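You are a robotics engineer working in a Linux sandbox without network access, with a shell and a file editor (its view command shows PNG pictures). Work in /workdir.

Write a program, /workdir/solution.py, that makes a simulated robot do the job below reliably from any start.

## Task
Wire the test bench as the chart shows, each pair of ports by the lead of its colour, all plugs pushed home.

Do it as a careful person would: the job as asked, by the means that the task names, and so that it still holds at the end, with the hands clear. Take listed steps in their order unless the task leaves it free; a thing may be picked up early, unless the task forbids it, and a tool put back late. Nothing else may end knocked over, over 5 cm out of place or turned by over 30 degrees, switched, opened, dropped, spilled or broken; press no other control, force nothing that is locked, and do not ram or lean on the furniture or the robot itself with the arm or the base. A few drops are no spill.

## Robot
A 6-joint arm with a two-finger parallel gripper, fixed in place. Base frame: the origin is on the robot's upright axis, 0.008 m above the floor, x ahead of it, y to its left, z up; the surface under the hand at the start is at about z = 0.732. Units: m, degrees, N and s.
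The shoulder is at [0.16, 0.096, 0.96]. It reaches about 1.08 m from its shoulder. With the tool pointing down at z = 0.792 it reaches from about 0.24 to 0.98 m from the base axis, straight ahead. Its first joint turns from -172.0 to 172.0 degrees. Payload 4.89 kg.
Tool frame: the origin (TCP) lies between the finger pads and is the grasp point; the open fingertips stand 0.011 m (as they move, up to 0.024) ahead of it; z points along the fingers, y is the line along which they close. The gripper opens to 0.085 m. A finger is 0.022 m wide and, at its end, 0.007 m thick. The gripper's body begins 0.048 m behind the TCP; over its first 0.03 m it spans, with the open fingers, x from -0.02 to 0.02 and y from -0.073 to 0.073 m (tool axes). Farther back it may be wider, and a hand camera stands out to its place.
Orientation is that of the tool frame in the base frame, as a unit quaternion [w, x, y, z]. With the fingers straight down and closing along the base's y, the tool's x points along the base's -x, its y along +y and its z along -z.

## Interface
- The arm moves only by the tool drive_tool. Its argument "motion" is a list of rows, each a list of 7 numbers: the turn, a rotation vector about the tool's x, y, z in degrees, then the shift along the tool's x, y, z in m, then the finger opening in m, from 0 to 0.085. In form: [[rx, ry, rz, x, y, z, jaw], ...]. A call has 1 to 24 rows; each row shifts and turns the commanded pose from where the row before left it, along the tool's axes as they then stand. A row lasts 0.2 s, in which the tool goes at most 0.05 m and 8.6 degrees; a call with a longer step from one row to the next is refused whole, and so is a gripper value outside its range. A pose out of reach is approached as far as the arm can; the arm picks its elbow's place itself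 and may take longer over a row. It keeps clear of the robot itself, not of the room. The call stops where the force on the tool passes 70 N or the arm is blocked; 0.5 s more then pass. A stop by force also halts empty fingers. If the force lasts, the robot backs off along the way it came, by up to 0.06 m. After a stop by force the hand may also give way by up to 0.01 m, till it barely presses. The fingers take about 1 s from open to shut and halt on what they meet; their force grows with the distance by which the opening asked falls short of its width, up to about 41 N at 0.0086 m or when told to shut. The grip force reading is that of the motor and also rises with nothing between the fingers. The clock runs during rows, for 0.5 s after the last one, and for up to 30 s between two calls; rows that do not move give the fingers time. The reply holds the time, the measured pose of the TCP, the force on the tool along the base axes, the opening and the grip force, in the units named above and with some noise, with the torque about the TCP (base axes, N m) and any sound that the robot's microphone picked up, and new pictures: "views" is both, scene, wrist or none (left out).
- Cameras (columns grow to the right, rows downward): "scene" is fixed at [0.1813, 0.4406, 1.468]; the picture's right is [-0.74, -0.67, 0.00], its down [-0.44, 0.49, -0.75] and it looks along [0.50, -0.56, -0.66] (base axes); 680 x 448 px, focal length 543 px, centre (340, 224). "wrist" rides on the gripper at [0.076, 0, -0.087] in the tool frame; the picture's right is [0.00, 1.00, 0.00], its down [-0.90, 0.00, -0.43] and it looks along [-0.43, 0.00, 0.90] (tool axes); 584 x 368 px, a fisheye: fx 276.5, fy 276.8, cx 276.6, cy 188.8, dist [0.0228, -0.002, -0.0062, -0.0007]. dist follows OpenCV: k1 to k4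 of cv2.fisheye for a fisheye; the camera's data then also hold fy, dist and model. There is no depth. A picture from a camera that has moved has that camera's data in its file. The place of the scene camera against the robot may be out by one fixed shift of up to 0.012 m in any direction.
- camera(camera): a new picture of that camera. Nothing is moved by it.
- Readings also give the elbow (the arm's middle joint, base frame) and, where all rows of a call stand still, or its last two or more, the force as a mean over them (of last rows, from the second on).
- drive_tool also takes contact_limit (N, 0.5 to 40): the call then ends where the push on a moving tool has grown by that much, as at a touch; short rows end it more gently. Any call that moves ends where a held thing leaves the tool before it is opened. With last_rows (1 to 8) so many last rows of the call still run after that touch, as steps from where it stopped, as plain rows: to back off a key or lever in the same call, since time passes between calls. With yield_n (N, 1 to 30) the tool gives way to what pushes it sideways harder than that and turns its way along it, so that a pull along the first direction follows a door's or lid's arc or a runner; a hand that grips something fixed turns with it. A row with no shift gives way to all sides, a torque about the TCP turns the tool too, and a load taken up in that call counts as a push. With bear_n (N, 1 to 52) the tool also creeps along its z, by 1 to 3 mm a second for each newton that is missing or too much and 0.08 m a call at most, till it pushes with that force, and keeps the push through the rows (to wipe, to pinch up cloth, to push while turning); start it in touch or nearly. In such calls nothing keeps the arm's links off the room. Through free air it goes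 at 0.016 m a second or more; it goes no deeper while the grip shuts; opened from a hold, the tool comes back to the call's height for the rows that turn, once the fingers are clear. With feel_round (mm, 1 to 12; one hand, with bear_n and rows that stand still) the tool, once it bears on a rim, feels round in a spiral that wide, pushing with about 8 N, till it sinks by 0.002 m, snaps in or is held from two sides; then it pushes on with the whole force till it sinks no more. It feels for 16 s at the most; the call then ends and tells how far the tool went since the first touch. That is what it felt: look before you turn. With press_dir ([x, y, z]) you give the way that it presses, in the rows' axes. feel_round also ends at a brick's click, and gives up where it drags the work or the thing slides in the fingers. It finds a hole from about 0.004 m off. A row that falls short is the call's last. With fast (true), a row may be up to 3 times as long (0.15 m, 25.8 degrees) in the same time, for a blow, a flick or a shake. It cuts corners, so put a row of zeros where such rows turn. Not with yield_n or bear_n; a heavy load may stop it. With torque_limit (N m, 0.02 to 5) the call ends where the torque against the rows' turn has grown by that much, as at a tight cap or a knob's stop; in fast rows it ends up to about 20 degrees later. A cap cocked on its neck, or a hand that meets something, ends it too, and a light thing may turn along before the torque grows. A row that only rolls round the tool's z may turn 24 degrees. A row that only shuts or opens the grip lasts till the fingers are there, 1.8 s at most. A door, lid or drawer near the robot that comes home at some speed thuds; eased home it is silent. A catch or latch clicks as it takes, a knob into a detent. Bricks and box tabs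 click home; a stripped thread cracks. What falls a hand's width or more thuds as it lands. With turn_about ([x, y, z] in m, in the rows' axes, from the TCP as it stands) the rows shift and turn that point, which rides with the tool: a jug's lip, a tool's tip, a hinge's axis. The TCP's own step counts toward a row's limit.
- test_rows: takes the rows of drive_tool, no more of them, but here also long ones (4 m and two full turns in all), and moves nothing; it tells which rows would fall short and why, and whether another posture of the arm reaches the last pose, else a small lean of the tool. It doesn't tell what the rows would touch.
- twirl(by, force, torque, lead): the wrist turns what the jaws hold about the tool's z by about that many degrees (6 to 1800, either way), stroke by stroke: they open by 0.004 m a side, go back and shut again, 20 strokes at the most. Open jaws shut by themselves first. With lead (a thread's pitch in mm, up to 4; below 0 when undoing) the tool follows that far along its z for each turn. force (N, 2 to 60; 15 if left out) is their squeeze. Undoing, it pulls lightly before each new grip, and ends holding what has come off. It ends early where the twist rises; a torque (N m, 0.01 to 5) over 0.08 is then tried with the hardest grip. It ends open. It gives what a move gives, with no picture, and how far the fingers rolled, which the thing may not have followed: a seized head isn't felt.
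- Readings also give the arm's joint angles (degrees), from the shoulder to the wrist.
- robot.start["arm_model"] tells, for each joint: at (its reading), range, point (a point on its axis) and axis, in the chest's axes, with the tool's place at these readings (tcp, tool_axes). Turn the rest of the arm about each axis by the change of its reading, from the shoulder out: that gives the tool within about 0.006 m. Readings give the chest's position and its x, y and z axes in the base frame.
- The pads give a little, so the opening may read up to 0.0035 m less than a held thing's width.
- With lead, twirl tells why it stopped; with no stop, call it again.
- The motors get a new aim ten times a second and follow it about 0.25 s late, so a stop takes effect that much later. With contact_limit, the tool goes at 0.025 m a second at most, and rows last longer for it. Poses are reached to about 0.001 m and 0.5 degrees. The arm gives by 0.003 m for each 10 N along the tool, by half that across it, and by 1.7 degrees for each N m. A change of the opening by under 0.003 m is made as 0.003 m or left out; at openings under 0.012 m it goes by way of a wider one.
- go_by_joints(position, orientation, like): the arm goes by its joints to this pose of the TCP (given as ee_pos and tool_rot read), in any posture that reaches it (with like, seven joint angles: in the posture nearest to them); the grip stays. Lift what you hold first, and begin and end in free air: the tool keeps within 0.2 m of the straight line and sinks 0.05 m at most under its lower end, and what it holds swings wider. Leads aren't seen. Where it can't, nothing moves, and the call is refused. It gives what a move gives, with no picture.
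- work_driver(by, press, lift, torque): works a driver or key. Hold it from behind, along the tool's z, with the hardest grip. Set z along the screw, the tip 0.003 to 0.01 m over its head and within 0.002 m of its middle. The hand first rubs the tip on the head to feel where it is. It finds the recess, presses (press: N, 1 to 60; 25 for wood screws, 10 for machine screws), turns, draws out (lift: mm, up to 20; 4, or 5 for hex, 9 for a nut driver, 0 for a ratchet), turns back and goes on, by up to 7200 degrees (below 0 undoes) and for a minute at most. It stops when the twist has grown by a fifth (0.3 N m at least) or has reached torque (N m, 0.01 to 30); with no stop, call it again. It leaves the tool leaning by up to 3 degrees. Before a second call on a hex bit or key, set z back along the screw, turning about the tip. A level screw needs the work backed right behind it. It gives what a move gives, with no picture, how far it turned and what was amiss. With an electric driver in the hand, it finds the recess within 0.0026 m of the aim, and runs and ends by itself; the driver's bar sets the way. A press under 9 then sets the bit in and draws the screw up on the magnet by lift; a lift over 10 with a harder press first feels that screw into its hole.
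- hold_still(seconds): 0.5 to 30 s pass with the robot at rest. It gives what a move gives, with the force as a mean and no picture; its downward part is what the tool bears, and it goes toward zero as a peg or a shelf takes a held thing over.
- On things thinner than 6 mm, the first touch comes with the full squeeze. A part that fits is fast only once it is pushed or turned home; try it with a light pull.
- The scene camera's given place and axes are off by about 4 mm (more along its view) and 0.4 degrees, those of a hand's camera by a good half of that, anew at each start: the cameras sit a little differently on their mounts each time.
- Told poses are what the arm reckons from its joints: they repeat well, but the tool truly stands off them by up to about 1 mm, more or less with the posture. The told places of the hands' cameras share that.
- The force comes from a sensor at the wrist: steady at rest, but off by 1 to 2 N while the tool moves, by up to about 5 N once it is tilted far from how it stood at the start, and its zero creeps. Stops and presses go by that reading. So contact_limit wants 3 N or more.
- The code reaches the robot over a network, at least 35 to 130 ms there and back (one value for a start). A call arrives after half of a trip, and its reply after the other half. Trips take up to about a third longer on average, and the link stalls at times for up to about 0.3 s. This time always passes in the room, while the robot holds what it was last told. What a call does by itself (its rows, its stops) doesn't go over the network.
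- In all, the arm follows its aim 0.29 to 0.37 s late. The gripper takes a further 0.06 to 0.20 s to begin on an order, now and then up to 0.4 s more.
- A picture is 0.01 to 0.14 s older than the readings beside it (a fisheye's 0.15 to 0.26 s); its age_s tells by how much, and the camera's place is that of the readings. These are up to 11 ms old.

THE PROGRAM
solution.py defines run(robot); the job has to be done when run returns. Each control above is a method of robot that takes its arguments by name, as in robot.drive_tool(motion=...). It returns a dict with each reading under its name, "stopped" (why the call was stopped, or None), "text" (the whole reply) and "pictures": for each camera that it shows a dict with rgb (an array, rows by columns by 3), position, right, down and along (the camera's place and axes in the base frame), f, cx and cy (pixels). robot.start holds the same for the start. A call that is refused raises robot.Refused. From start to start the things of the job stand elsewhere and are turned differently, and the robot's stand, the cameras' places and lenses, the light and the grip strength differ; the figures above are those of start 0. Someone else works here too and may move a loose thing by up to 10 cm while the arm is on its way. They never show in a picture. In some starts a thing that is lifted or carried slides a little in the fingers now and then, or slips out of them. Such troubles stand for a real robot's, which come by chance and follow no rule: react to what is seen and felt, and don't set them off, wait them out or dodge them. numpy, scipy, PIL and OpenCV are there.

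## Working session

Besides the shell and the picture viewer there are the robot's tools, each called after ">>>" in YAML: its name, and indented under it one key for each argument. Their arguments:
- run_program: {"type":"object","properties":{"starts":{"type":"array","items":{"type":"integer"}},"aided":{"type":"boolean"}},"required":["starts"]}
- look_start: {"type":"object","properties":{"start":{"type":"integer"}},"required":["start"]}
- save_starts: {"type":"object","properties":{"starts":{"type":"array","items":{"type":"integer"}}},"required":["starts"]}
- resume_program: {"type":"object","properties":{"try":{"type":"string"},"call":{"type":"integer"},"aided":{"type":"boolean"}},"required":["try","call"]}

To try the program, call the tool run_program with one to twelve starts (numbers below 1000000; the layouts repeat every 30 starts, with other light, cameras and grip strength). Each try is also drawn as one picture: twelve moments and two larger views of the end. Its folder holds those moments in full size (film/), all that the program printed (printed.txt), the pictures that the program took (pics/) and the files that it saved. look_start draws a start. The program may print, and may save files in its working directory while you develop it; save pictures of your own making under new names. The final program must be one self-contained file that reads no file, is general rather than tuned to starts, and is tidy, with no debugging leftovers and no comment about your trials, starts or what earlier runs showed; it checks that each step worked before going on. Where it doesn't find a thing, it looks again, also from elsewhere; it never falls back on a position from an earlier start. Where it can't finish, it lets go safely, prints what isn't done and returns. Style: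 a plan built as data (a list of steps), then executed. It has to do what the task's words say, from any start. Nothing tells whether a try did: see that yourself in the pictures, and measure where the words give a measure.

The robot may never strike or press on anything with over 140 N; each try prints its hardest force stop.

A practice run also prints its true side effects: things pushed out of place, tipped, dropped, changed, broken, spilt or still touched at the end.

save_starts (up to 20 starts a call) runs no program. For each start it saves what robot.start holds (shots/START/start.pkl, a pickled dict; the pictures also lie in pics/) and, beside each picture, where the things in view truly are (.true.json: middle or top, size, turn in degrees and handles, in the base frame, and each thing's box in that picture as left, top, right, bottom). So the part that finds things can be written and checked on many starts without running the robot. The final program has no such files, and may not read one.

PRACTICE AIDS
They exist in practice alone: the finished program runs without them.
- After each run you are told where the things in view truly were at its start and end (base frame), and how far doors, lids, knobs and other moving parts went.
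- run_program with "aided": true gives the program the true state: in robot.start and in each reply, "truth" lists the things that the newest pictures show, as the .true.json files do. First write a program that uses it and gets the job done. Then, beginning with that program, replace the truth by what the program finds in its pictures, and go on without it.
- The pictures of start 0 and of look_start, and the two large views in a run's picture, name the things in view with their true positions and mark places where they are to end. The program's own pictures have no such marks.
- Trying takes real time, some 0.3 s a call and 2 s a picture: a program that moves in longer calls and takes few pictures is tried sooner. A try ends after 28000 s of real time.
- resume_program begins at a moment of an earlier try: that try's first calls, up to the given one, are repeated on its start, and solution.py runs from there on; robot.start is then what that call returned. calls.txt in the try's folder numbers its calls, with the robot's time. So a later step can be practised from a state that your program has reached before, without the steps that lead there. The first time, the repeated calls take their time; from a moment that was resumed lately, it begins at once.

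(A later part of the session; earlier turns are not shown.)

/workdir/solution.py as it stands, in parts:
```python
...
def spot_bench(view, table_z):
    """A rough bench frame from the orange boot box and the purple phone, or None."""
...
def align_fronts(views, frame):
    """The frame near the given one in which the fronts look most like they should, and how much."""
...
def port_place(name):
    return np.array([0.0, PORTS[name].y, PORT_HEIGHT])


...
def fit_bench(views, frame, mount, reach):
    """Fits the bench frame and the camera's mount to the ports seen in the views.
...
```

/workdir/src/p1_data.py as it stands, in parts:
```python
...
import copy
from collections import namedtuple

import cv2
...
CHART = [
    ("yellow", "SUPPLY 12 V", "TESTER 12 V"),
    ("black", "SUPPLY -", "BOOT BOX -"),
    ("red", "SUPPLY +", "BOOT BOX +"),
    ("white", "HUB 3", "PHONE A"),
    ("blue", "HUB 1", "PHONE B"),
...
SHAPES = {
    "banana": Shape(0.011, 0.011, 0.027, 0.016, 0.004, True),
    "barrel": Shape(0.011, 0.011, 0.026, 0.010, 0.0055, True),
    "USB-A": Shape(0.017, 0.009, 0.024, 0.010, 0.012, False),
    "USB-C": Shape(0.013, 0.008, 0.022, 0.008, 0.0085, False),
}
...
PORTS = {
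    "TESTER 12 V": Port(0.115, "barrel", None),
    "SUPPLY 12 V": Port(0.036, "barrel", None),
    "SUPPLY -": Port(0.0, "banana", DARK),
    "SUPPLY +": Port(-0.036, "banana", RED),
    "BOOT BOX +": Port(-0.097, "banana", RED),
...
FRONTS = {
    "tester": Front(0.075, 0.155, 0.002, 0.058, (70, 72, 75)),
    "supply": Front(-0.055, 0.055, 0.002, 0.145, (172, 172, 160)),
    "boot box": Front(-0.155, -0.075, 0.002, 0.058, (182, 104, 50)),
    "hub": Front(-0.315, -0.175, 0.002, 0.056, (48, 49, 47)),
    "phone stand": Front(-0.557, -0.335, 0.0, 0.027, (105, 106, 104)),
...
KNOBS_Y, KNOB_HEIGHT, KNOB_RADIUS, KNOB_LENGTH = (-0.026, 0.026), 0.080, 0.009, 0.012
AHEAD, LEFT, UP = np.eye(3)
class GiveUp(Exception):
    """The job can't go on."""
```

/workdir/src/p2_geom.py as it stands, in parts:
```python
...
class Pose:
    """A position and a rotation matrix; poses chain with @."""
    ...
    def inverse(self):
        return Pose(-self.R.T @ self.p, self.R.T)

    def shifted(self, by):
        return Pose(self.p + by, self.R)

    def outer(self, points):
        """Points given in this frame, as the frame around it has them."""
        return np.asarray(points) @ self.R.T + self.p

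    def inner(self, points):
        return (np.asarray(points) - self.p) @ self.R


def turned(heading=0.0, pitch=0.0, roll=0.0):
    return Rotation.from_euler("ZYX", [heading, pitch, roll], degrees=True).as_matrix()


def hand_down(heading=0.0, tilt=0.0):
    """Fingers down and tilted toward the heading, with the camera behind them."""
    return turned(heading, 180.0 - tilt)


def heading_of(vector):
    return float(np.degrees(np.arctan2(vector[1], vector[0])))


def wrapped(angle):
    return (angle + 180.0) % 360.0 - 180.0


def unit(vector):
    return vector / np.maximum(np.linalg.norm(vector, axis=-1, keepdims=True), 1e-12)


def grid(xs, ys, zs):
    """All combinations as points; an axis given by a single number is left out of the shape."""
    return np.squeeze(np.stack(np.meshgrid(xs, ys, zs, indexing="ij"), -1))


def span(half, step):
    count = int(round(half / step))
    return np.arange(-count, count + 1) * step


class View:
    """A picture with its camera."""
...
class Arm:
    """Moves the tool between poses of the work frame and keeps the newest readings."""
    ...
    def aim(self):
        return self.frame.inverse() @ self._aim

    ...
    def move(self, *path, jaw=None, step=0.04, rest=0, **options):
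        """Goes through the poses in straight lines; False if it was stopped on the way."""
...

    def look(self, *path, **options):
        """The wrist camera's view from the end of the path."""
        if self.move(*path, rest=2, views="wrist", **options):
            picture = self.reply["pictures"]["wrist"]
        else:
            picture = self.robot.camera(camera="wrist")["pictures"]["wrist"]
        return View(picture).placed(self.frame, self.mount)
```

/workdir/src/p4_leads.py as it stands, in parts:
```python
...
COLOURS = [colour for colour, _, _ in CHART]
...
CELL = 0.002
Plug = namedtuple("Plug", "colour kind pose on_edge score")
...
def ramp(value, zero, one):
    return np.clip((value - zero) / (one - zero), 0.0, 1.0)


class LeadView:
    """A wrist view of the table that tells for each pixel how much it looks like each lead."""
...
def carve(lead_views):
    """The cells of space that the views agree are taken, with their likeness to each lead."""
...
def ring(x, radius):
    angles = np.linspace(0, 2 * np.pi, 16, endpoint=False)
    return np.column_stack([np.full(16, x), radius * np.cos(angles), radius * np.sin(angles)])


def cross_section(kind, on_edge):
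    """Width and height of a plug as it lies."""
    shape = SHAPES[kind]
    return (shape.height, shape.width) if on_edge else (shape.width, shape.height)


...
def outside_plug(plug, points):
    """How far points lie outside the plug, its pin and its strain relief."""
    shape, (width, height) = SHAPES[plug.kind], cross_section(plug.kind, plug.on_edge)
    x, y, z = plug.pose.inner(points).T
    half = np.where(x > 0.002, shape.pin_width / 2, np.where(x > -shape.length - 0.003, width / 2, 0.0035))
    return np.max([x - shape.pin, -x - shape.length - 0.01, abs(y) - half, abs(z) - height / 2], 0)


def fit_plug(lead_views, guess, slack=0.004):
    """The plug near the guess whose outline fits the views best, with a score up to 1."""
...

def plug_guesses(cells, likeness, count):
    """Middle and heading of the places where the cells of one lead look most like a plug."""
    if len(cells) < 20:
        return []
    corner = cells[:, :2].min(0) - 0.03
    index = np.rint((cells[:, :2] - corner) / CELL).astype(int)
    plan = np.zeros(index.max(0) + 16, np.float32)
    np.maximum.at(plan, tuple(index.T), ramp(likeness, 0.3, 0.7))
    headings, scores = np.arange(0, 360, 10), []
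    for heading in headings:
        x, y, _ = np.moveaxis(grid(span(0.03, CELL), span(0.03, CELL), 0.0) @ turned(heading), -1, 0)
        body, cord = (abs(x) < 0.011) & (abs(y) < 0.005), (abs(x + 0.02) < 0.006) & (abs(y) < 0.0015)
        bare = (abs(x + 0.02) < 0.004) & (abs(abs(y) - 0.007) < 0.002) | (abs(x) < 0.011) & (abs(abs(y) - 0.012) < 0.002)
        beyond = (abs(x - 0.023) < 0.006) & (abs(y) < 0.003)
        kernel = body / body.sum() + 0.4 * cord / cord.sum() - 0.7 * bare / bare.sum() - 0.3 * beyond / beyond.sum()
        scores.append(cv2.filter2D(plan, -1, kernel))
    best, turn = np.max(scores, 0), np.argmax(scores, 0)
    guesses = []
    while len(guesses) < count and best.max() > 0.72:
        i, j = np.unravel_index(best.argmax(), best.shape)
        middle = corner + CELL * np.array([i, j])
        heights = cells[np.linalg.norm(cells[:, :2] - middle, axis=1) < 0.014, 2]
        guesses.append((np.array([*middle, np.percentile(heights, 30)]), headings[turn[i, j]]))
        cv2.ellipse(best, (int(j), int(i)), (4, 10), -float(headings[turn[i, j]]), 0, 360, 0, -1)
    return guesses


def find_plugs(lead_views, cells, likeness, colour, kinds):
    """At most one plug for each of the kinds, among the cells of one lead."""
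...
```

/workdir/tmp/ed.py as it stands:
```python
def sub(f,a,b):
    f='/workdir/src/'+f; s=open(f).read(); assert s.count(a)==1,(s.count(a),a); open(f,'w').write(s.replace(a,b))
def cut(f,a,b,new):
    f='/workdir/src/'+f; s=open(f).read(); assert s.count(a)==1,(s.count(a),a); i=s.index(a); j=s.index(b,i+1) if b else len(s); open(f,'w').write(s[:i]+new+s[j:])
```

```bash
cd /workdir && cat > src/p5_grips.py <<'EOF'


# ---------------------------------------------------------------- planning grips and ways

FINGERTIP, FINGER_HALF = 0.0242, 0.011
CORD = 0.004
CARRY_HEIGHT = 0.056
Grip = namedtuple("Grip", "tool jaw width cost")


def device_points():
    """Points on the devices, which the hand has to keep clear of."""
    parts = [ring(-KNOB_LENGTH, KNOB_RADIUS) + [0.0, y, KNOB_HEIGHT] for y in KNOBS_Y]
    for front in FRONTS.values():
        ys = np.arange(front.right, front.left + 0.003, 0.005)
        parts += [grid(0.0, ys, np.arange(front.top, front.bottom, -0.007)), grid(np.arange(0.02, 0.15, 0.02), ys, front.top)]
    return np.vstack([part.reshape(-1, 3) for part in parts])


DEVICES = device_points()


def into_hand(tool, jaw, points):
    """How deep points lie in the hand, the gap between its fingers included; negative outside."""
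    x, y, z = tool.inner(points).T
    above_tips = FINGERTIP - z
    side = jaw / 2 + np.interp(above_tips, [0.0, 0.010, 0.040, 0.043, 0.085], [0.007, 0.0125, 0.015, 0.030, 0.060])
    front = np.interp(above_tips, [0.037, 0.050, 0.100, 0.102], [FINGER_HALF, 0.020, 0.020, 0.045])
    back = np.interp(above_tips, [0.037, 0.050, 0.088, 0.090], [FINGER_HALF, 0.020, 0.020, 0.110])
    return np.min([above_tips, side - abs(y), front + x, back - x], 0)


def clear_of_devices(tool, jaw=0.03, margin=0.003):
    return into_hand(tool, jaw, DEVICES[abs(DEVICES[:, 1] - tool.p[1]) < 0.16]).max() < -margin


def way_to(start, goal):
    """Poses that lead from start to goal, farther from the devices where they are in the way."""
    turn = Rotation.from_matrix(start.R.T @ goal.R).as_rotvec()
    line = [Pose(start.p + part * (goal.p - start.p), start.R @ Rotation.from_rotvec(part * turn).as_matrix())
            for part in np.linspace(0.05, 0.95, 13)]
    back = np.zeros(3)
    while not all(clear_of_devices(pose.shifted(back), margin=0.008) for pose in line):
        back -= 0.015 * AHEAD
    return [start.shifted(back), goal.shifted(back), goal] if back.any() else [goal]


def tool_on(pose, tilt, behind, depth):
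    """The tool with its fingers beside a thing that lies along the pose's x.

    The fingertips begin that far behind the pose's origin and reach that deep under it."""
    attitude = pose.R @ hand_down(0.0, tilt)
    lowest = pose.outer([-behind - 2 * FINGER_HALF * np.cos(np.radians(tilt)), 0.0, -depth])
    tool = Pose(lowest - attitude @ [FINGER_HALF, 0.0, FINGERTIP], attitude)
    height = tool.outer(grid([-FINGER_HALF, FINGER_HALF], 0.0, FINGERTIP))[:, 2].min()
    return tool.shifted(max(0.0008 - height, 0.0) * UP)


def crowding(tool, jaw, cells):
    """How much of the leads is in the fingers' way; about 1 for a grazing touch."""
    return float(ramp(into_hand(tool, jaw, cells), -0.001, 0.003).sum()) / 8


def cells_around(plug, scene):
    """The taken cells near a plug, without those of the plug and of the start of its cord."""
    near = np.linalg.norm(scene.cells[:, :2] - plug.pose.p[:2], axis=1) < 0.08
    cells, own = scene.cells[near], scene.colours[near] == plug.colour
    x, y, z = plug.pose.inner(cells).T
    plan_view = plug.pose.outer(np.column_stack([x, y, 0.3 * z]))
    its_cord = (x < 0) & (np.hypot(y, 0.5 * z) < 0.002 - 0.1 * x)
    return cells[~(own & (its_cord | (outside_plug(plug, plan_view) < 0.004))) & (outside_plug(plug, cells) > 0.001)]


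def covering(plug, cells):
    """The cells that lie over a plug, so that they would be lifted with it."""
    x, y, z = plug.pose.inner(cells).T
    return cells[(z > 0.003) & (outside_plug(plug, plug.pose.outer(np.column_stack([x, y, 0 * z]))) < 0.001)]


def home_pose(tool, plug, port):
    """Where the tool is when the plug that it took at that pose is home in the port."""
    along = unit(np.cross(tool.R[:, 1], plug.pose.R[:, 2]))
    centred = tool.outer(tool.inner(plug.pose.p) * [1.0, 0.0, 1.0])
    held = Pose(centred, np.column_stack([along, tool.R[:, 1], np.cross(along, tool.R[:, 1])]))
    return Pose(port_place(port)) @ held.inverse() @ tool


def usable(arm, grip):
    over = grip.tool.shifted(CARRY_HEIGHT * UP)
    return all(arm.reaches(tool) and clear_of_devices(tool, grip.jaw) for tool in (grip.tool, over))


def plugging_grip(arm, scene, plug, port):
    """The best grip with which the plug can be put into the port, or None."""
    if plug.on_edge:
        return None
    shape, cells = SHAPES[plug.kind], cells_around(plug, scene)
    covered, grips = len(covering(plug, cells)) / 12, []
    for tilt, behind, depth, gap in product((26,) if port.startswith("SUPPLY") else (10, 18, 26), (0.0035, 0.007, 0.011),
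                                            (shape.height / 2 + 0.001, 0.0028), (0.011, 0.006)):
        overhang = max(behind + 0.0003 * tilt + 0.012 - shape.length, 0.0)
        tool = tool_on(plug.pose, tilt, behind, depth)
        awkward = 0.01 * (tilt - 10) + 20 * behind + 150 * overhang + 0.4 * (depth < 0.003) + 0.15 * (gap < 0.01)
        grips.append(Grip(tool, shape.width + gap, shape.width, awkward + covered + crowding(tool, shape.width + gap, cells)))
    return next((grip for grip in sorted(grips, key=lambda grip: grip.cost)
                 if usable(arm, grip) and arm.reaches(home_pose(grip.tool, plug, port))), None)


def trace_cord(plug, scene, length=0.16):
    """Poses along a plug's cord, from the plug away, each with its x toward the plug."""
    cells = scene.cells[scene.colours == plug.colour]
    points = list(plug.pose.outer(np.outer([0.0, 0.008], -AHEAD) - SHAPES[plug.kind].length * AHEAD))
    while len(points) < length / 0.008:
        way, offsets = unit(points[-1] - points[-2]), cells - points[-1]
        ahead = offsets @ way
        aside = np.linalg.norm((offsets - np.outer(ahead, way)) * [1.0, 1.0, 0.6], axis=1)
        found = (offsets[(abs(ahead - reach) < 0.004) & (aside < 0.004 + 0.3 * reach)] for reach in (0.009, 0.016, 0.024))
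        found = next((group for group in found if len(group) > 1), None)
        if found is None:
            break
        points.append(points[-1] + 0.008 * unit(found.mean(0)))
    return [Pose(point, turned(heading_of(before - after))) for before, point, after in zip(points, points[1:], points[2:])]


def freeing_grips(arm, scene, plug):
    """Grips on a plug or its cord with which it can be moved elsewhere, the best first."""
    def either_way(pose, depth):
        backward = abs(heading_of(pose.R[:, 0])) > 100
        return [tool_on(pose @ Pose(R=turned(180 * backward)), tilt, -FINGER_HALF, depth) for tilt in (0, 18)]

    width, height = cross_section(plug.kind, plug.on_edge)
    cells, cord, grips = cells_around(plug, scene), trace_cord(plug, scene), []
    for part, gap in product((0.1, 0.5, 0.9, 1.2), (0.011, 0.006)):
        for rank, tool in enumerate(either_way(plug.pose @ Pose(-part * SHAPES[plug.kind].length * AHEAD), height / 2)):
            awkward = 0.4 * abs(part - 0.5) + 0.15 * (gap < 0.01) + 0.2 * rank
            grips.append(Grip(tool, width + gap, width, awkward + crowding(tool, width + gap, cells)))
    for index, pose in list(enumerate(cord))[2:]:
        x, y, z = pose.inner(scene.cells).T
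        cells = scene.cells[(np.hypot(x, y) < 0.07) & ((scene.colours != plug.colour) | (np.hypot(y, 0.4 * z) > 0.0055))]
        for rank, tool in enumerate(either_way(pose, 0.007)):
            grips.append(Grip(tool, 0.014, CORD, 0.4 + 0.08 * index + 0.2 * rank + crowding(tool, 0.014, cells)))
    return [grip for grip in sorted(grips, key=lambda grip: grip.cost)[:24] if usable(arm, grip)]


def free_place(arm, scene, plug, tool, shift=np.zeros(3)):
    """The tool's pose for laying a plug, taken at that pose and shifted since, on bare table nearby."""
    cord = [plug.pose.p] + [pose.p for pose in trace_cord(plug, scene, 0.1)]
    moves_along = (scene.colours == plug.colour) & (cKDTree(cord).query(scene.cells)[0] < 0.022)
    middle = plug.pose @ Pose(-0.014 * AHEAD)
    places = grid(np.arange(-0.25, -0.06, 0.008), np.arange(-0.54, 0.15, 0.008), 0.0).reshape(-1, 3)
    room = cKDTree(np.vstack([scene.cells[~moves_along], DEVICES])[:, :2]).query(places[:, :2])[0]
    costs = 10 * np.linalg.norm(places - middle.p - shift, axis=1) + 3 * ramp(room, 0.034, 0.014)
    level = Pose(middle.p * [1.0, 1.0, 0.0], turned(heading_of(middle.R[:, 0])))
    heading = heading_of(middle.R[:, 0])
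    for place in places[np.argsort(costs)]:
        for kept in (0.3, 0.6, 1.0):
            goal = Pose(place, turned(kept * heading)) @ level.inverse() @ tool
            if usable(arm, Grip(goal, 0.03, 0.0, 0.0)):
                return goal
    return tool
EOF
cat > src/p6_job.py <<'EOF'


# ---------------------------------------------------------------- looking round

Step = namedtuple("Step", "colour port")
Scene = namedtuple("Scene", "views cells colours plugs")

# Where the hand looks at the ports from: x, y, z, heading, tilt.
PORT_LOOKS = [(-0.07, 0.08, 0.10, 0, 35), (-0.08, 0.0, 0.11, -35, 25), (-0.06, -0.06, 0.08, 0, 45), (-0.02, -0.15, 0.11, 0, 10),
              (-0.06, -0.16, 0.10, 35, 30), (-0.05, -0.26, 0.08, 0, 45), (-0.05, -0.33, 0.10, -35, 30), (-0.01, -0.41, 0.10, 0, 10),
              (-0.05, -0.47, 0.08, 0, 40), (-0.05, -0.47, 0.10, 35, 30)]
TABLE_HEIGHT = 0.74


def look_from(arm, pose):
    """The view from this pose, or from as near to it as the arm reaches."""
    pose = next((near for near in (pose.shifted(-0.01 * i * AHEAD) for i in range(15)) if arm.reaches(near)), pose)
    return arm.look(*way_to(arm.aim, pose), jaw=0.0)


def find_bench(arm):
    """Sets the arm's work frame to the bench frame."""
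    arm.frame = spot_bench(View(arm.robot.start["pictures"]["scene"]), TABLE_HEIGHT)
    TAG[0] = 'far'  #D
    views = [arm.look(Pose([-0.17, y, 0.20], hand_down(0, 35)), jaw=0.0) for y in (-0.3, -0.05)]
    arm.frame, likeness = align_fronts(views, arm.frame)
    if likeness < 0.85:
        raise GiveUp("the bench wasn't found")
    TAG[0] = 'near'  #D
    views = [look_from(arm, Pose([x, y, z], hand_down(heading, tilt))) for x, y, z, heading, tilt in PORT_LOOKS]
    for reach in (0.009, 0.004):
        arm.frame, arm.mount, names = fit_bench(views, arm.frame, arm.mount, reach)
    note('bench', likeness, len(names))  #D
    if len(names) < 25:
        raise GiveUp("the ports weren't found")


def read_scene(views, pending, seated):
    """What the views show of the leads, with the loose plugs that the pending steps need."""
    cells, likeness = carve(views)
    colours, likeness = np.array(COLOURS)[likeness.argmax(1)], likeness.max(1)
    loose, bodies = np.ones(len(cells), bool), [cells]
    for step in seated:
        shape = SHAPES[PORTS[step.port].kind]
        loose &= (colours != step.colour) | (outside_plug(seated_plug(step), cells) > 0.008)
        bodies.append(port_place(step.port) + grid(np.arange(0, -shape.length, -CELL), span(shape.width / 2, CELL), span(shape.height / 2, CELL)).reshape(-1, 3))
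    plugs = []
    for colour in COLOURS:
        kinds, own = [PORTS[step.port].kind for step in pending if step.colour == colour], loose & (colours == colour)
        if kinds:
            plugs += find_plugs(views, cells[own], likeness[own], colour, kinds)
    cells = np.vstack(bodies)
    return Scene(views, cells, np.r_[colours, [""] * (len(cells) - len(colours))], plugs)


def seated_plug(step):
    return Plug(step.colour, PORTS[step.port].kind, Pose(port_place(step.port)), False, 1.0)


def survey(arm, pending, seated, expected):
    """Looks over the table round the expected places (y), and farther round while plugs are missing."""
    zigzag = [(-0.15 if i % 2 else -0.06, y) for i, y in enumerate(np.linspace(-0.58, 0.19, 11))]
    near = [(x, y) for x, y in zigzag if min(abs(y - np.array(expected))) < 0.16]
    rounds = [near, [place for place in zigzag if place not in near], [(-0.27, y) for y in np.linspace(-0.55, 0.15, 7)]]
    views = []
    TAG[0] = 'survey'  #D
    for places in filter(None, rounds):
        if abs(places[0][1] - arm.pose.p[1]) > abs(places[-1][1] - arm.pose.p[1]):
            places = places[::-1]
        views += [LeadView(look_from(arm, Pose([x, y, 0.15], hand_down()))) for x, y in places]
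        scene = read_scene(views, pending, seated)
        if len(scene.plugs) == len(pending):
            break
    keep_scene(scene, pending, seated)  #D
    return scene


def inspect(arm, scene, plug):
    """The plug as close views from both its sides show it, or None if it is no longer there."""
    middle, views = plug.pose.outer(-0.012 * AHEAD) * [1.0, 1.0, 0.0], []
    TAG[0] = 'side'  #D
    for side in (-1, 1):
        headings = [wrapped(heading_of(plug.pose.R[:, 0]) + side * turn) for turn in (70, 50, 30)]
        poses = [Pose(middle, turned(heading)) @ Pose([-0.025, 0.0, 0.085], hand_down(0, 12)) for heading in headings]
        poses = [pose.shifted(-back * AHEAD) for pose in poses for back in (0.0, 0.03, 0.06)]
        pose = next((pose for pose in poses if arm.reaches(pose) and clear_of_devices(pose, 0.0, 0.01)), None)
        if pose:
            views.append(LeadView(look_from(arm, pose)))
    seen = fit_plug(views + scene.views, plug)
    note_plug('seen', arm, seen)  #D
    return seen if seen.score > max(0.6, plug.score - 0.15) else None


# ---------------------------------------------------------------- handling a plug

def holds(arm, width):
    return width - 0.0036 < arm.opening < width + 0.0016


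def let_go(arm, back=0.0):
    """Opens the fingers a little and takes them off what they held, first backward and then up."""
    arm.move(jaw=max(arm.opening + 0.005, 0.013), rest=1)
    behind = arm.aim.shifted(-back * AHEAD)
    arm.move(behind, behind.shifted(-0.02 * behind.R[:, 2]), step=0.005)
    arm.move(arm.aim.shifted(-max(0.1 - arm.aim.p[2], 0.0) * behind.R[:, 2]), step=0.02)


def take(arm, grip, plug):
    """Closes the fingers at the grip; False, with the hand clear again, if that didn't work."""
    def above(height):
        return grip.tool.shifted(height / grip.tool.R[2, 2] * grip.tool.R[:, 2])

    TAG[0] = 'hover'  #D
    view = LeadView(arm.look(*way_to(arm.aim, above(0.055)), jaw=grip.jaw), grip.jaw)
    now = fit_plug([view], plug)
    note('hover', now.score, (now.pose.p - plug.pose.p) * 1000)  #D
    arrived = arm.move(above(0.008), step=0.005, contact_limit=5)
    if arrived:
        arm.settle(above(0.006))
        arm.move(arm.aim.shifted(grip.tool.p - arm.pose.p), step=0.0012, contact_limit=4)
        arrived = arm.pose.p[2] < grip.tool.p[2] + 0.002
    note('down', arrived, (arm.pose.p - grip.tool.p) * 1000, arm.force)  #D
    if arrived:
        arm.move(jaw=0.0, rest=1)
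        note('width', arm.opening * 1000)  #D
        snap(arm, 'grip')  #D
        if holds(arm, grip.width):
            return True
    arm.move(jaw=grip.jaw, rest=1)
    arm.move(above(0.06), step=0.01)
    return False


def carry(arm, goal, width):
    """Lifts what is held over the other leads and lowers it to the goal; False if it snags or is lost."""
    height = CARRY_HEIGHT + FINGERTIP
    up, over = (pose.shifted((height - pose.p[2]) * UP) for pose in (arm.aim, goal))
    return arm.move(up, *way_to(up, over), goal, step=0.005, contact_limit=9) and holds(arm, width)


def lay_down(arm, goal, width):
    """Puts what is held on the table at the goal, or where it stops on the way."""
    if arm.opening > 0.001:
        carry(arm, goal.shifted(0.01 * UP), width)
        arm.move(arm.aim.shifted((goal.p[2] + 0.001 - arm.pose.p[2]) * UP), step=0.002, contact_limit=4)
    let_go(arm)


def push_home(arm, home, pin):
    """Feels for the port with the held plug and pushes till it snaps in; False if it doesn't."""
    def depth():
        return arm.pose.p[0] - home.p[0] + pin

    arm.sounds = ""
    for rise in (0.0, 0.002, -0.002, 0.004, -0.004):
        arm.settle(home.shifted([-pin - 0.004, 0.0, rise]))
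        idle = arm.force
        if not rise: snap(arm, 'pre')  #D
        arm.move(arm.aim.shifted((pin + 0.003) * AHEAD), step=0.0008, contact_limit=5)
        note('poke', rise * 1000, depth() * 1000, arm.force - idle, arm.sounds)  #D
        if depth() > 0.003:
            break
        snap(arm, 'miss')  #D
        arm.move(arm.aim.shifted(-0.005 * AHEAD))
    else:
        return False
    while "snap" not in arm.sounds and depth() < pin + 0.004 and (idle - arm.force)[0] < 45:
        if not arm.move(arm.aim.shifted(0.001 * AHEAD)):
            break
        note('  push', (arm.pose.p - home.p) * 1000, arm.force - idle, arm.sounds)  #D
    snap(arm, 'in')  #D
    arm.move(arm.aim.shifted(min(arm.pose.p[0] - arm.aim.p[0], 0.0) * AHEAD))
    return "snap" in arm.sounds


def plug_in(arm, scene, plug, grip, port):
    """Takes a plug to its port and pushes it home; failing that, lays it on the table again."""
    if not take(arm, grip, plug):
        return False
    taken_at, pin = arm.pose, SHAPES[plug.kind].pin
    home = home_pose(taken_at, plug, port)
    before = home.shifted(-(pin + (0.02 if port.startswith("SUPPLY") else 0.01)) * AHEAD)
    if carry(arm, before, grip.width):
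        if push_home(arm, home, pin):
            let_go(arm, back=0.012 if port.startswith("SUPPLY") else 0.003)
            return True
        arm.move(before, step=0.003)
    else: note('CARRY', arm.reply['stopped'], arm.opening * 1000, arm.force, arm.pose.p * 1000); snap(arm, 'snag')  #D
    lay_down(arm, free_place(arm, scene, plug, taken_at, arm.pose.p - taken_at.p), grip.width)
    return False


def set_free(arm, scene, plug, grip):
    """Draws a plug out from under what lies on it and lays it where the fingers have room."""
    if not take(arm, grip, plug):
        return
    taken_at = arm.pose
    tip = plug.pose.outer(SHAPES[plug.kind].pin * AHEAD)
    out = np.zeros(3)
    if grip.width == CORD or len(covering(plug, cells_around(plug, scene))) > 5:
        out = (taken_at.p - tip) * [1.0, 1.0, 0.0]
        arm.move(arm.aim.shifted(0.006 * UP), arm.aim.shifted(out + 0.008 * UP), step=0.005, contact_limit=6)
    goal = free_place(arm, scene, plug, taken_at, out)
    note('free', out * 1000, goal.p * 1000, arm.reply['stopped'])  #D
    lay_down(arm, goal, grip.width)


# ---------------------------------------------------------------- the job

ROOMY = 2.0  # the highest cost of a grip that is still worth trying


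def in_front_of(port, point):
    """From 0 to 1, how much the cord from this port would cover a plug that lies at the point."""
    return float(ramp(abs(point[1] - PORTS[port].y), 0.04, 0.025) * ramp(point[0], -0.2, -0.12))


def side_effects(scene, plug, port, seated):
    """How much harder the other plugs become to take once this one is in the port."""
    shift = (port_place(port) - plug.pose.p) * [1.0, 1.0, 0.0]
    cost = 8 * abs(shift[1]) + 3 * shift[0]
    for other in scene.plugs:
        middle = other.pose.outer(-0.012 * AHEAD)
        if other.colour != plug.colour:
            cost += 1.5 * in_front_of(port, middle)
        elif other is not plug:
            cost += 0.5 + max(in_front_of(name, middle + 0.7 * shift) for name in [port] + [step.port for step in seated])
    return cost


def work_on(arm, scene, pending, seated, tries):
    """Does the pending step that is easiest now, or makes room for one. Returns the step if it is done."""
    choices = []
    for step, plug in product(pending, scene.plugs):
        if (plug.colour, plug.kind) == (step.colour, PORTS[step.port].kind):
            grip = plugging_grip(arm, scene, plug, step.port)
            cost = grip.cost if grip and grip.cost < ROOMY else 8.0
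            choices.append((cost + side_effects(scene, plug, step.port, seated) + 2 * tries[step] + 5 * (1 - plug.score), step, plug))
    if not choices:
        return None
    _, step, plug = min(choices, key=lambda choice: choice[0])
    tries[step] += 1
    note('STEP', step.colour, step.port, _, 'try', tries[step], 'plugs', len(scene.plugs), len(pending))  #D
    plug = inspect(arm, scene, plug)
    if plug is None:
        return None
    plug = rested(plug)
    grip = plugging_grip(arm, scene, plug, step.port)
    if grip: note('grip', grip.cost, 'tilt', np.degrees(np.arccos(-grip.tool.R[2, 2])), plug.pose.inner(grip.tool.outer([-.011, 0, .0242])) * 1000, grip.jaw * 1000)  #D
    if grip and grip.cost < ROOMY:
        return step if plug_in(arm, scene, plug, grip, step.port) else None
    grips = freeing_grips(arm, scene, plug)
    if grips:
        note('FREE', grips[0].cost, grips[0].width * 1000, plug.pose.inner(grips[0].tool.p) * 1000)  #D
        set_free(arm, scene, plug, grips[0])
    return None


def execute(arm, plan, seated):
    """Works through the plan, in the order that the lie of the leads suggests."""
    tries, expected = Counter(), [port.y for port in PORTS.values()]
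    for _ in range(2 * len(plan)):
        pending = [step for step in plan if step not in seated]
        if not pending:
            return
        scene = survey(arm, pending, seated, expected)
        done = work_on(arm, scene, pending, seated, tries)
        seated += [done] if done else []
        expected = [plug.pose.p[1] for plug in scene.plugs] + [arm.pose.p[1]]


def run(robot):
    plan = [Step(colour, port) for colour, *ports in CHART for port in ports]
    arm, seated = Arm(robot), []
    try:
        find_bench(arm)
        execute(arm, plan, seated)
    except GiveUp as reason:
        print("Stopped:", reason)
    arm.move(arm.aim.shifted([-0.08, 0.0, 0.1]))
    for step in plan:
        if step not in seated:
            print(f"Not done: the {step.colour} lead isn't in {step.port}.")
EOF
cd tmp && cat > e1.py <<'EOF'
from ed import *
sub('p1_data.py','from collections import namedtuple\n','from collections import Counter, namedtuple\nfrom itertools import product\n')
sub('p2_geom.py','''    def look(self, *path, **options):''','''    def settle(self, goal):
        """Goes to a nearby pose and makes up for what the arm falls short of it."""
        self.move(goal, step=0.004, rest=1)
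        if np.linalg.norm(goal.p - self.pose.p) > 0.0002:
            self.move(self.aim.shifted(np.clip(goal.p - self.pose.p, -0.0015, 0.0015)), rest=1)

    def reaches(self, pose):
        """Whether the arm gets there without stretching out straight or winding up its wrist."""
        tool = self.frame @ pose
        wrist = tool.outer([0.0, 0.0, -0.242]) - [0.06, 0.0, 0.96]
        swing = heading_of(wrist) - np.degrees(np.arcsin(min(0.134 / np.hypot(*wrist[:2]), 1.0)))
        sideways = turned(swing)[:, 1]
        forearm_end = wrist + 0.1 * unit(np.cross(sideways, tool.R[:, 2])) - 0.134 * sideways
        return (0.25 < np.linalg.norm(forearm_end) < 0.805 and abs(heading_of(-pose.R[:, 0])) < 125
                and abs(wrapped(heading_of(-tool.R[:, 0]) - swing)) < 165)

    def look(self, *path, **options):''')
sub('p4_leads.py','''def plug_guesses(''','''def rested(plug):
    """The plug laid flat on the table, unless it is clearly propped up."""
    middle, resting = plug.pose.outer(-0.012 * AHEAD), cross_section(plug.kind, plug.on_edge)[1] / 2
    pitch = -np.degrees(np.arcsin(plug.pose.R[2, 0]))
    pitch *= abs(pitch) > 1.5
    lowest = resting + SHAPES[plug.kind].length / 2 * abs(np.sin(np.radians(pitch)))
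    if middle[2] < lowest + 0.0017:
        middle[2] = lowest
    return plug._replace(pose=Pose(middle, turned(heading_of(plug.pose.R[:, 0]), pitch)) @ Pose(0.012 * AHEAD))


def plug_guesses(''')
EOF
python3 e1.py; cd ..
cat > src/dev.py <<'EOF'


# ---- development only
import pickle, time, traceback
LOG = []; SCENES = []; NOTES = open('notes.txt', 'w'); SPY = []
class Spy:
    def __init__(s, robot):
        s._r = robot; s.start = robot.start; s.Refused = robot.Refused; s.n = 0; s.last = robot.start; SPY[:] = [s]
    def __getattr__(s, name):
        f = getattr(s._r, name)
        def call(**kw):
            r = f(**kw); s.n += name != 'camera'
            if 'ee_pos' in r: s.last = r
            if r.get('heard') and r['heard'] != 'snap': note('HEARD', r['heard'])
            if r.get('stopped') and 'contact_limit' not in kw: note('STOPPED', r['stopped'])
            for c, pic in (r.get('pictures') or {}).items():
                d = dict(pic); d.update(tag=TAG[0], call=s.n, truth=r.get('truth'), ee_pos=s.last['ee_pos'], tool_rot=s.last['tool_rot'], jaw=s.last['grip_width'], t=s.last['t'])
                if ARM: d.update(frame=(ARM[0].frame.p, ARM[0].frame.R), mount=(ARM[0].mount.p, ARM[0].mount.R))
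                d['sum'] = int(np.asarray(d.pop('rgb'), np.int64).sum())
                LOG.append(d)
            return r
        return call
def note(*a):
    def f(x):
        if isinstance(x, np.ndarray): return '[' + ' '.join('%.1f' % v for v in x.ravel()) + ']'
        return '%.2f' % x if isinstance(x, (float, np.floating)) else str(x)
    NOTES.write('c%d p%d ' % (SPY[0].n, len(LOG) - 1) + ' '.join(map(f, a)) + '\n'); NOTES.flush()
def snap(arm, tag):
    TAG[0] = tag; arm.robot.camera(camera='wrist')
def keep_scene(scene, pending, seated):
    SCENES.append(dict(pic=len(LOG) - 1, n=len(scene.views), cells=scene.cells.astype(np.float16), colours=np.array([(COLOURS + ['']).index(c) for c in scene.colours], np.int8),
                       plugs=[(p.colour, p.kind, p.pose.p, p.pose.R, p.on_edge, p.score) for p in scene.plugs], pending=[tuple(s) for s in pending], seated=[tuple(s) for s in seated]))
    note('scene', len(SCENES) - 1, 'views', len(scene.views), 't', int(SPY[0].last['t']))
def note_plug(tag, arm, p):
    s = SHAPES[p.kind]; c = p.pose.outer((s.pin - s.length) / 2 * AHEAD); fr = arm.frame; e = ''
    T = [t for d in LOG[-2:] for t in d['truth'] or [] if t['name'] == p.colour + ' plug']
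    if T:
        t = min(T, key=lambda t: np.linalg.norm(fr.inner(t['centre']) - c))
        e = np.r_[(c - fr.inner(t['centre'])) @ p.pose.R * 1000, (heading_of((fr @ p.pose).R[:, 0]) - t['yaw']) % 180 - 90, t.get('tilt', 90) - 90]
    note(tag, p.colour, p.kind, 'EDGE' * p.on_edge, p.score, p.pose.p * 1000, 'hd', int(heading_of(p.pose.R[:, 0])), 'pitch', -np.degrees(np.arcsin(p.pose.R[2, 0])), 'err', e)
TAG = ['']; ARM = []
_init = Arm.__init__
def _init2(s, robot):
    _init(s, robot); ARM[:] = [s]
Arm.__init__ = _init2
_run = run
def run(robot):
    t0 = time.time()
    try:
        _run(Spy(robot))
    except Exception:
        note('CRASH', traceback.format_exc()); print(traceback.format_exc()[-400:])
    finally:
        pickle.dump((LOG, SCENES), open('log.pkl', 'wb'))
        note('END real %.0f s' % (time.time() - t0), 'sim', SPY[0].last['t'])
EOF
cat > build.sh <<'EOF'
#!/bin/bash
# build.sh dev | final   (lines marked #D are development only)
cd /workdir
if [ "$1" = final ]; then cat src/p?_*.py | grep -v '#D$' > solution.py; else cat src/p?_*.py src/dev.py $2 > solution.py; fi
python3 -m py_compile solution.py && wc -l solution.py
EOF
chmod +x build.sh; ./build.sh dev; ls runs/007_start1 runs/007_start1/pics | head -20; ls runs/007_start1/pics | wc -l; df -h /workdir | tail -1
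```

```text
1126 solution.py
runs/007_start1:
calls.txt
film
film.png
log.pkl
pics
printed.txt
solution.py

runs/007_start1/pics:
000_scene.json
000_scene.png
000_wrist.json
000_wrist.png
001_wrist.json
001_wrist.png
002_wrist.json
002_wrist.png
004_wrist.json
004_wrist.png
50
/dev/vda        252G  1.8G   80G   3% /
```

>>> run_program:
  starts: [1,24,8]
  aided: true

```text
start 1: the program ran to its end; ended at 2212 s after 1223 calls; force stops 0; side effects: none; picture: runs/008_start1/film.png
truly, at the start (base frame, m): red test lead middle [0.649, 0.279, 0.744]; red plug middle [0.779, 0.285, 0.747], turned -99.0 degrees; red plug middle [0.771, 0.233, 0.747], turned -99.0 degrees; yellow test lead middle [0.648, 0.15, 0.744]; yellow plug middle [0.773, 0.168, 0.747], turned -94.0 degrees; yellow plug middle [0.77, 0.116, 0.747], turned -94.0 degrees; black test lead middle [0.626, 0.029, 0.744]; black plug middle [0.755, 0.041, 0.747], turned -96.0 degrees; black plug middle [0.749, -0.011, 0.747], turned -96.0 degrees; green test lead middle [0.626, -0.141, 0.745]; green plug middle [0.702, -0.045, 0.746], turned -45.0 degrees; green plug middle [0.741, -0.085, 0.746], turned -59.0 degrees; white test lead middle [0.657, -0.11, 0.744]; white plug middle [0.774, -0.151, 0.746], turned -124.0 degrees; white plug middle [0.751, -0.197, 0.745], turned -121.0 degrees; blue test lead middle [0.559, -0.341, 0.744]
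truly, at the end (base frame, m): red test lead middle [0.702, 0.132, 0.757]; red plug middle [0.823, 0.144, 0.775], turned -88.0 degrees; red plug middle [0.825, 0.083, 0.775], turned -88.0 degrees; yellow test lead middle [0.665, 0.238, 0.752]; yellow plug middle [0.814, 0.295, 0.775], turned -87.0 degrees; yellow plug middle [0.752, 0.18, 0.747], turned -82.0 degrees; black test lead middle [0.713, 0.107, 0.76]; black plug middle [0.827, 0.047, 0.775], turned -88.0 degrees; black plug middle [0.821, 0.18, 0.775], turned -87.0 degrees; green test lead middle [0.697, -0.155, 0.754]; green plug middle [0.831, -0.112, 0.775], turned -88.0 degrees; green plug middle [0.764, -0.297, 0.746], turned -141.0 degrees; white test lead middle [0.689, -0.132, 0.752]; white plug middle [0.83, -0.082, 0.775], turned -83.0 degrees; white plug middle [0.786, -0.199, 0.746], turned -94.0 degrees; blue test lead middle [0.652, -0.318, 0.744]
Not done: the yellow lead isn't in SUPPLY 12 V.
Not done: the white lead isn't in PHONE A.
Not done: the blue lead isn't in HUB 1.
Not done: the blue lead isn't in PHONE B.
Not done: the green lead isn't in PHONE C.

start 24: the program ran to its end; ended at 2031 s after 1164 calls; force stops 0; side effects: none; picture: runs/008_start24/film.png
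truly, at the start (base frame, m): red test lead middle [0.625, 0.083, 0.733]; red plug middle [0.755, 0.081, 0.736], turned -102.0 degrees; red plug middle [0.744, 0.03, 0.736], turned -102.0 degrees; yellow test lead middle [0.583, -0.003, 0.733]; yellow plug middle [0.709, -0.015, 0.736], turned -107.0 degrees; yellow plug middle [0.694, -0.064, 0.736], turned -107.0 degrees; black test lead middle [0.574, -0.126, 0.733]; black plug middle [0.703, -0.109, 0.736], turned -94.0 degrees; black plug middle [0.699, -0.161, 0.736], turned -94.0 degrees; green test lead middle [0.599, -0.243, 0.733]; green plug middle [0.725, -0.236, 0.735], turned -99.0 degrees; green plug middle [0.716, -0.287, 0.734], turned -99.0 degrees; white test lead middle [0.581, -0.476, 0.733]; white plug middle [0.682, -0.399, 0.735], turned -68.0 degrees; white plug middle [0.703, -0.448, 0.734], turned -66.0 degrees; blue test lead middle [0.503, -0.508, 0.735]
truly, at the end (base frame, m): red test lead middle [0.652, -0.09, 0.748]; red plug middle [0.78, -0.065, 0.764], turned -94.0 degrees; red plug middle [0.775, -0.125, 0.764], turned -95.0 degrees; yellow test lead middle [0.641, 0.063, 0.741]; yellow plug middle [0.79, 0.086, 0.765], turned -95.0 degrees; yellow plug middle [0.699, -0.068, 0.736], turned -134.0 degrees; black test lead middle [0.654, -0.086, 0.747]; black plug middle [0.783, -0.029, 0.764], turned -94.0 degrees; black plug middle [0.772, -0.161, 0.764], turned -95.0 degrees; green test lead middle [0.617, -0.384, 0.738]; green plug middle [0.757, -0.322, 0.764], turned -91.0 degrees; green plug middle [0.695, -0.51, 0.734], turned -125.0 degrees; white test lead middle [0.644, -0.239, 0.745]; white plug middle [0.759, -0.288, 0.764], turned 84.0 degrees; white plug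 middle [0.752, -0.261, 0.739], turned 40.0 degrees; blue test lead middle [0.631, -0.299, 0.741]
Not done: the yellow lead isn't in SUPPLY 12 V.
Not done: the white lead isn't in PHONE A.
Not done: the blue lead isn't in PHONE B.
Not done: the green lead isn't in PHONE C.

start 8: the program ran to its end; ended at 2341 s after 1207 calls; force stops 0; side effects: none; picture: runs/008_start8/film.png
truly, at the start (base frame, m): red test lead middle [0.54, 0.25, 0.74]; red plug middle [0.619, 0.334, 0.741], turned -65.0 degrees; red plug middle [0.674, 0.299, 0.741], turned -64.0 degrees; yellow test lead middle [0.556, 0.211, 0.739]; yellow plug middle [0.689, 0.199, 0.741], turned -102.0 degrees; yellow plug middle [0.665, 0.18, 0.741], turned -87.0 degrees; black test lead middle [0.581, 0.022, 0.739]; black plug middle [0.666, 0.12, 0.741], turned -53.0 degrees; black plug middle [0.698, 0.078, 0.741], turned -50.0 degrees; green test lead middle [0.499, -0.023, 0.742]; green plug middle [0.602, 0.055, 0.74], turned -65.0 degrees; green plug middle [0.626, -0.013, 0.74], turned -70.0 degrees; white test lead middle [0.534, -0.062, 0.738]; white plug middle [0.66, -0.074, 0.74], turned -110.0 degrees; white plug middle [0.642, -0.123, 0.739], turned -102.0 degrees; blue test lead middle [0.586, -0.222, 0.738]
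truly, at the end (base frame, m): red test lead middle [0.61, 0.196, 0.755]; red plug middle [0.729, 0.228, 0.769], turned -79.0 degrees; red plug middle [0.742, 0.168, 0.769], turned -79.0 degrees; yellow test lead middle [0.581, 0.241, 0.749]; yellow plug middle [0.682, 0.181, 0.741], turned 102.0 degrees; yellow plug middle [0.712, 0.298, 0.769], turned 101.0 degrees; black test lead middle [0.632, 0.142, 0.751]; black plug middle [0.722, 0.263, 0.769], turned -78.0 degrees; black plug middle [0.749, 0.133, 0.769], turned -78.0 degrees; green test lead middle [0.536, 0.056, 0.741]; green plug middle [0.619, 0.119, 0.74], turned -80.0 degrees; green plug middle [0.673, 0.086, 0.743], turned -78.0 degrees; white test lead middle [0.682, -0.007, 0.754]; white plug middle [0.771, 0.007, 0.769], turned -83.0 degrees; white plug middle [0.793, -0.104, 0.769], turned -80.0 degrees; blue test lead middle [0.655, -0.046, 0.746]
Not done: the yellow lead isn't in TESTER 12 V.
Not done: the blue lead isn't in PHONE B.
Not done: the green lead isn't in HUB 4.
Not done: the green lead isn't in PHONE C.
```

```bash
cd /workdir && grep -v '  push' runs/008_start1/notes.txt | head -120 | cut -c1-150; tail -1 runs/008_start1/notes.txt; ls runs/008_start1/pics/*.png | wc -l; ls runs/008_start1/pics/*.png | sed -n '26,34p'
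```

```text
c12 p11 bench 0.96 58
c23 p22 scene 0 views 11 t 50
c23 p22 STEP black BOOT BOX - 1.02 try 1 plugs 12 12
c25 p24 seen black banana  0.95 [-72.7 -137.3 4.6] hd -8 pitch 0.15 err [0.3 0.3 -1.2 -0.3 0.0]
c25 p24 grip 0.07 tilt 10.00 [-3.5 -0.0 -0.9] 22.00
c26 p25 hover 0.99 [0.9 -0.1 -1.0]
c30 p25 down True [-0.2 0.6 0.4] [-0.3 0.5 0.8]
c31 p25 width 10.80
c36 p27 poke 0.00 6.19 [2.1 -1.9 -1.1] 
c63 p39 scene 1 views 11 t 126
c63 p39 STEP white PHONE A 1.37 try 1 plugs 11 11
c65 p41 seen white USB-C  0.85 [-85.3 -378.4 4.4] hd -33 pitch 2.98 err [0.8 0.3 1.0 0.1 -1.0]
c65 p41 grip 0.07 tilt 7.02 [-3.5 0.0 -0.6] 24.00
c66 p42 hover 0.94 [1.2 -0.8 -1.7]
c70 p42 down True [-0.1 0.3 -0.5] [-0.3 0.0 0.7]
c71 p42 width 12.80
c76 p44 poke 0.00 2.18 [-0.5 0.0 -3.2] 
c80 p45 poke 2.00 0.79 [-0.7 -0.2 -0.2] 
c84 p46 poke -2.00 2.19 [0.2 -0.0 -0.7] 
c88 p47 poke 4.00 0.98 [-0.7 0.1 0.2] 
c92 p48 poke -4.00 2.50 [-0.4 0.0 -1.0] 
c110 p60 scene 2 views 11 t 224
c110 p60 STEP blue PHONE B 2.29 try 1 plugs 11 11
c112 p62 seen blue USB-C  0.93 [-156.9 -500.2 3.8] hd 15 pitch -0.39 err 
c112 p62 grip 0.07 tilt 10.00 [-3.5 -0.0 0.6] 24.00
c113 p63 hover 0.98 [1.1 0.2 -1.4]
c117 p63 down True [-0.2 -1.3 0.4] [-0.6 0.4 0.7]
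c118 p63 width 12.80
c123 p65 poke 0.00 1.96 [-0.7 -0.5 -1.8] 
c127 p66 poke 2.00 1.16 [-1.1 0.1 -0.3] 
c131 p67 poke -2.00 2.45 [-0.4 -0.4 -0.7] 
c135 p68 poke 4.00 1.14 [-1.1 0.1 -0.2] 
c139 p69 poke -4.00 1.26 [-0.8 0.0 -0.3] 
c157 p81 scene 3 views 11 t 326
c157 p81 STEP red BOOT BOX + 2.44 try 1 plugs 11 11
c159 p83 seen red banana  0.98 [-48.9 53.8 5.3] hd -11 pitch -0.29 err [0.2 0.5 -0.6 -0.1 0.0]
c159 p83 grip 0.07 tilt 10.00 [-3.5 0.0 -0.9] 22.00
c160 p84 hover 0.99 [0.4 -0.2 -0.7]
c164 p84 down True [-0.0 0.4 0.5] [-0.6 0.8 0.8]
c165 p84 width 10.80
c170 p86 poke 0.00 5.20 [0.1 -1.1 -1.1] 
c200 p98 scene 4 views 11 t 409
c200 p98 STEP yellow SUPPLY 12 V 1.30 try 1 plugs 10 10
c202 p100 seen yellow barrel  0.98 [-46.4 -11.3 5.6] hd -6 pitch -0.42 err [0.9 0.2 -0.3 0.2 0.0]
c202 p100 grip 0.23 tilt 26.00 [-3.5 -0.0 4.9] 22.00
c203 p101 hover 0.98 [0.8 0.0 -0.5]
c207 p101 down True [-0.9 0.2 1.2] [-0.9 1.1 1.0]
c208 p101 width 10.80
c213 p103 poke 0.00 2.75 [-0.1 -0.2 -0.7] 
c217 p104 poke 2.00 1.34 [-1.4 -0.1 -0.8] 
c221 p105 poke -2.00 0.66 [-0.8 -0.1 -0.3] 
c225 p106 poke 4.00 0.35 [-0.9 0.3 0.4] 
c229 p107 poke -4.00 0.33 [-0.8 0.1 0.0] 
c247 p119 scene 5 views 11 t 506
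c247 p119 STEP red SUPPLY + 2.45 try 1 plugs 10 10
c249 p121 seen red banana  0.98 [-35.3 106.7 5.5] hd 31 pitch 0.20 err [0.5 -0.4 -0.4 -0.4 0.0]
c249 p121 grip 0.23 tilt 26.00 [-3.5 -0.0 4.9] 22.00
c250 p122 hover 0.99 [0.5 1.1 -0.8]
c254 p122 down True [-0.3 0.7 -0.0] [-0.9 1.0 0.5]
c255 p122 width 10.80
c260 p124 poke 0.00 5.19 [-0.3 -0.5 0.1] 
c291 p136 scene 6 views 11 t 592
c291 p136 STEP yellow TESTER 12 V 2.38 try 1 plugs 9 9
c293 p138 seen yellow barrel  0.97 [-39.6 -68.0 5.3] hd -5 pitch -0.41 err [1.0 -0.3 -0.6 0.4 0.0]
c293 p138 grip 0.11 tilt 10.00 [-3.5 0.0 -0.9] 22.00
c294 p139 hover 0.99 [-0.7 0.4 0.4]
c298 p139 down True [0.9 -0.5 -0.1] [-0.5 0.8 0.6]
c299 p139 width 10.80
c305 p141 poke 0.00 2.14 [-0.5 0.5 -0.2] 
c309 p142 poke 2.00 1.82 [-0.4 0.1 -0.5] 
c313 p143 poke -2.00 1.53 [-1.1 0.0 -0.5] 
c317 p144 poke 4.00 0.93 [-0.9 0.1 0.1] 
c321 p145 poke -4.00 0.74 [-0.7 0.0 -0.5] 
c339 p157 scene 7 views 11 t 694
c339 p157 STEP black SUPPLY - 2.24 try 1 plugs 9 9
c341 p159 seen black banana  0.94 [-50.6 -211.3 4.9] hd -16 pitch -0.41 err [0.5 0.0 -1.0 -0.1 0.0]
c341 p159 grip 0.23 tilt 26.00 [-3.5 -0.0 4.9] 22.00
c342 p160 hover 0.96 [1.1 -0.1 -1.7]
c346 p160 down True [-0.0 0.7 0.3] [-0.1 1.1 0.6]
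c347 p160 width 10.80
c353 p162 poke 0.00 5.10 [-0.6 -0.7 -0.3] 
c383 p174 scene 8 views 11 t 780
c383 p174 STEP yellow TESTER 12 V 2.88 try 2 plugs 8 8
c385 p176 seen yellow barrel  0.98 [-53.5 127.5 5.8] hd 47 pitch 0.36 err [0.7 0.6 -0.0 -0.5 0.0]
c385 p176 grip 0.07 tilt 10.00 [-3.5 0.0 -0.9] 22.00
c386 p177 hover 1.00 [-0.5 -0.1 -0.3]
c390 p177 down True [-0.4 -0.5 -0.3] [-0.8 0.2 0.5]
c391 p177 width 10.80
c396 p179 poke 0.00 1.77 [-0.9 0.1 -0.7] 
c400 p180 poke 2.00 1.43 [-0.8 0.0 -0.6] 
c404 p181 poke -2.00 0.76 [-0.7 0.0 -0.3] 
c408 p182 poke 4.00 0.02 [-0.8 0.1 -0.3] 
c412 p183 poke -4.00 0.15 [-0.7 0.0 -0.4] 
c431 p195 scene 9 views 11 t 878
c431 p195 STEP blue PHONE B 3.12 try 2 plugs 8 8
c433 p197 seen blue USB-C  0.92 [-53.5 -438.4 4.1] hd 27 pitch -1.35 err 
c433 p197 grip 0.07 tilt 10.00 [-3.5 -0.0 0.6] 24.00
c434 p198 hover 0.97 [1.1 0.8 -1.6]
c438 p198 down True [0.4 0.2 -0.4] [-0.3 0.4 0.3]
c439 p198 width 12.80
c443 p200 poke 0.00 2.41 [-0.9 -0.4 -0.2] 
c447 p201 poke 2.00 1.60 [-0.6 0.0 -0.1] 
c451 p202 poke -2.00 1.42 [-1.5 -0.2 -0.4] 
c455 p203 poke 4.00 1.34 [-0.9 0.2 0.3] 
c459 p204 poke -4.00 1.23 [-0.7 -0.4 -0.3] 
c477 p216 scene 10 views 11 t 971
c477 p216 STEP yellow SUPPLY 12 V 3.15 try 2 plugs 8 8
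c479 p218 seen yellow barrel  0.98 [-31.4 68.1 5.6] hd 19 pitch -0.45 err [0.4 0.5 -0.4 -0.4 0.0]
c479 p218 grip 0.23 tilt 26.00 [-3.5 -0.0 4.9] 22.00
c480 p219 hover 0.99 [1.1 0.6 -0.3]
c484 p219 down True [-0.5 -0.4 0.7] [-1.2 0.6 0.2]
c485 p219 width 10.80
c489 p221 poke 0.00 2.25 [0.8 -0.9 -1.5] 
c493 p222 poke 2.00 1.07 [-0.7 -0.5 -0.3] 
c497 p223 poke -2.00 1.44 [-0.8 -0.4 -0.3] 
c501 p224 poke 4.00 0.35 [-1.5 -0.0 0.3] 
c505 p225 poke -4.00 0.36 [-0.8 0.1 -0.3] 
c523 p237 scene 11 views 11 t 1066
c523 p237 STEP green PHONE C 3.19 try 1 plugs 8 8
c525 p239 seen green USB-C  0.94 [-89.4 -253.2 4.2] hd 45 pitch 2.28 err [0.0 -0.0 -0.4 0.4 -3.0]
c1082 p477 END real 2645 s sim 2212.30
480
runs/008_start1/pics/032_wrist.png
runs/008_start1/pics/034_wrist.png
runs/008_start1/pics/035_wrist.png
runs/008_start1/pics/043_wrist.png
runs/008_start1/pics/049_wrist.png
runs/008_start1/pics/066_wrist.png
runs/008_start1/pics/072_wrist.png
runs/008_start1/pics/073_wrist.png
runs/008_start1/pics/074_wrist.png
```

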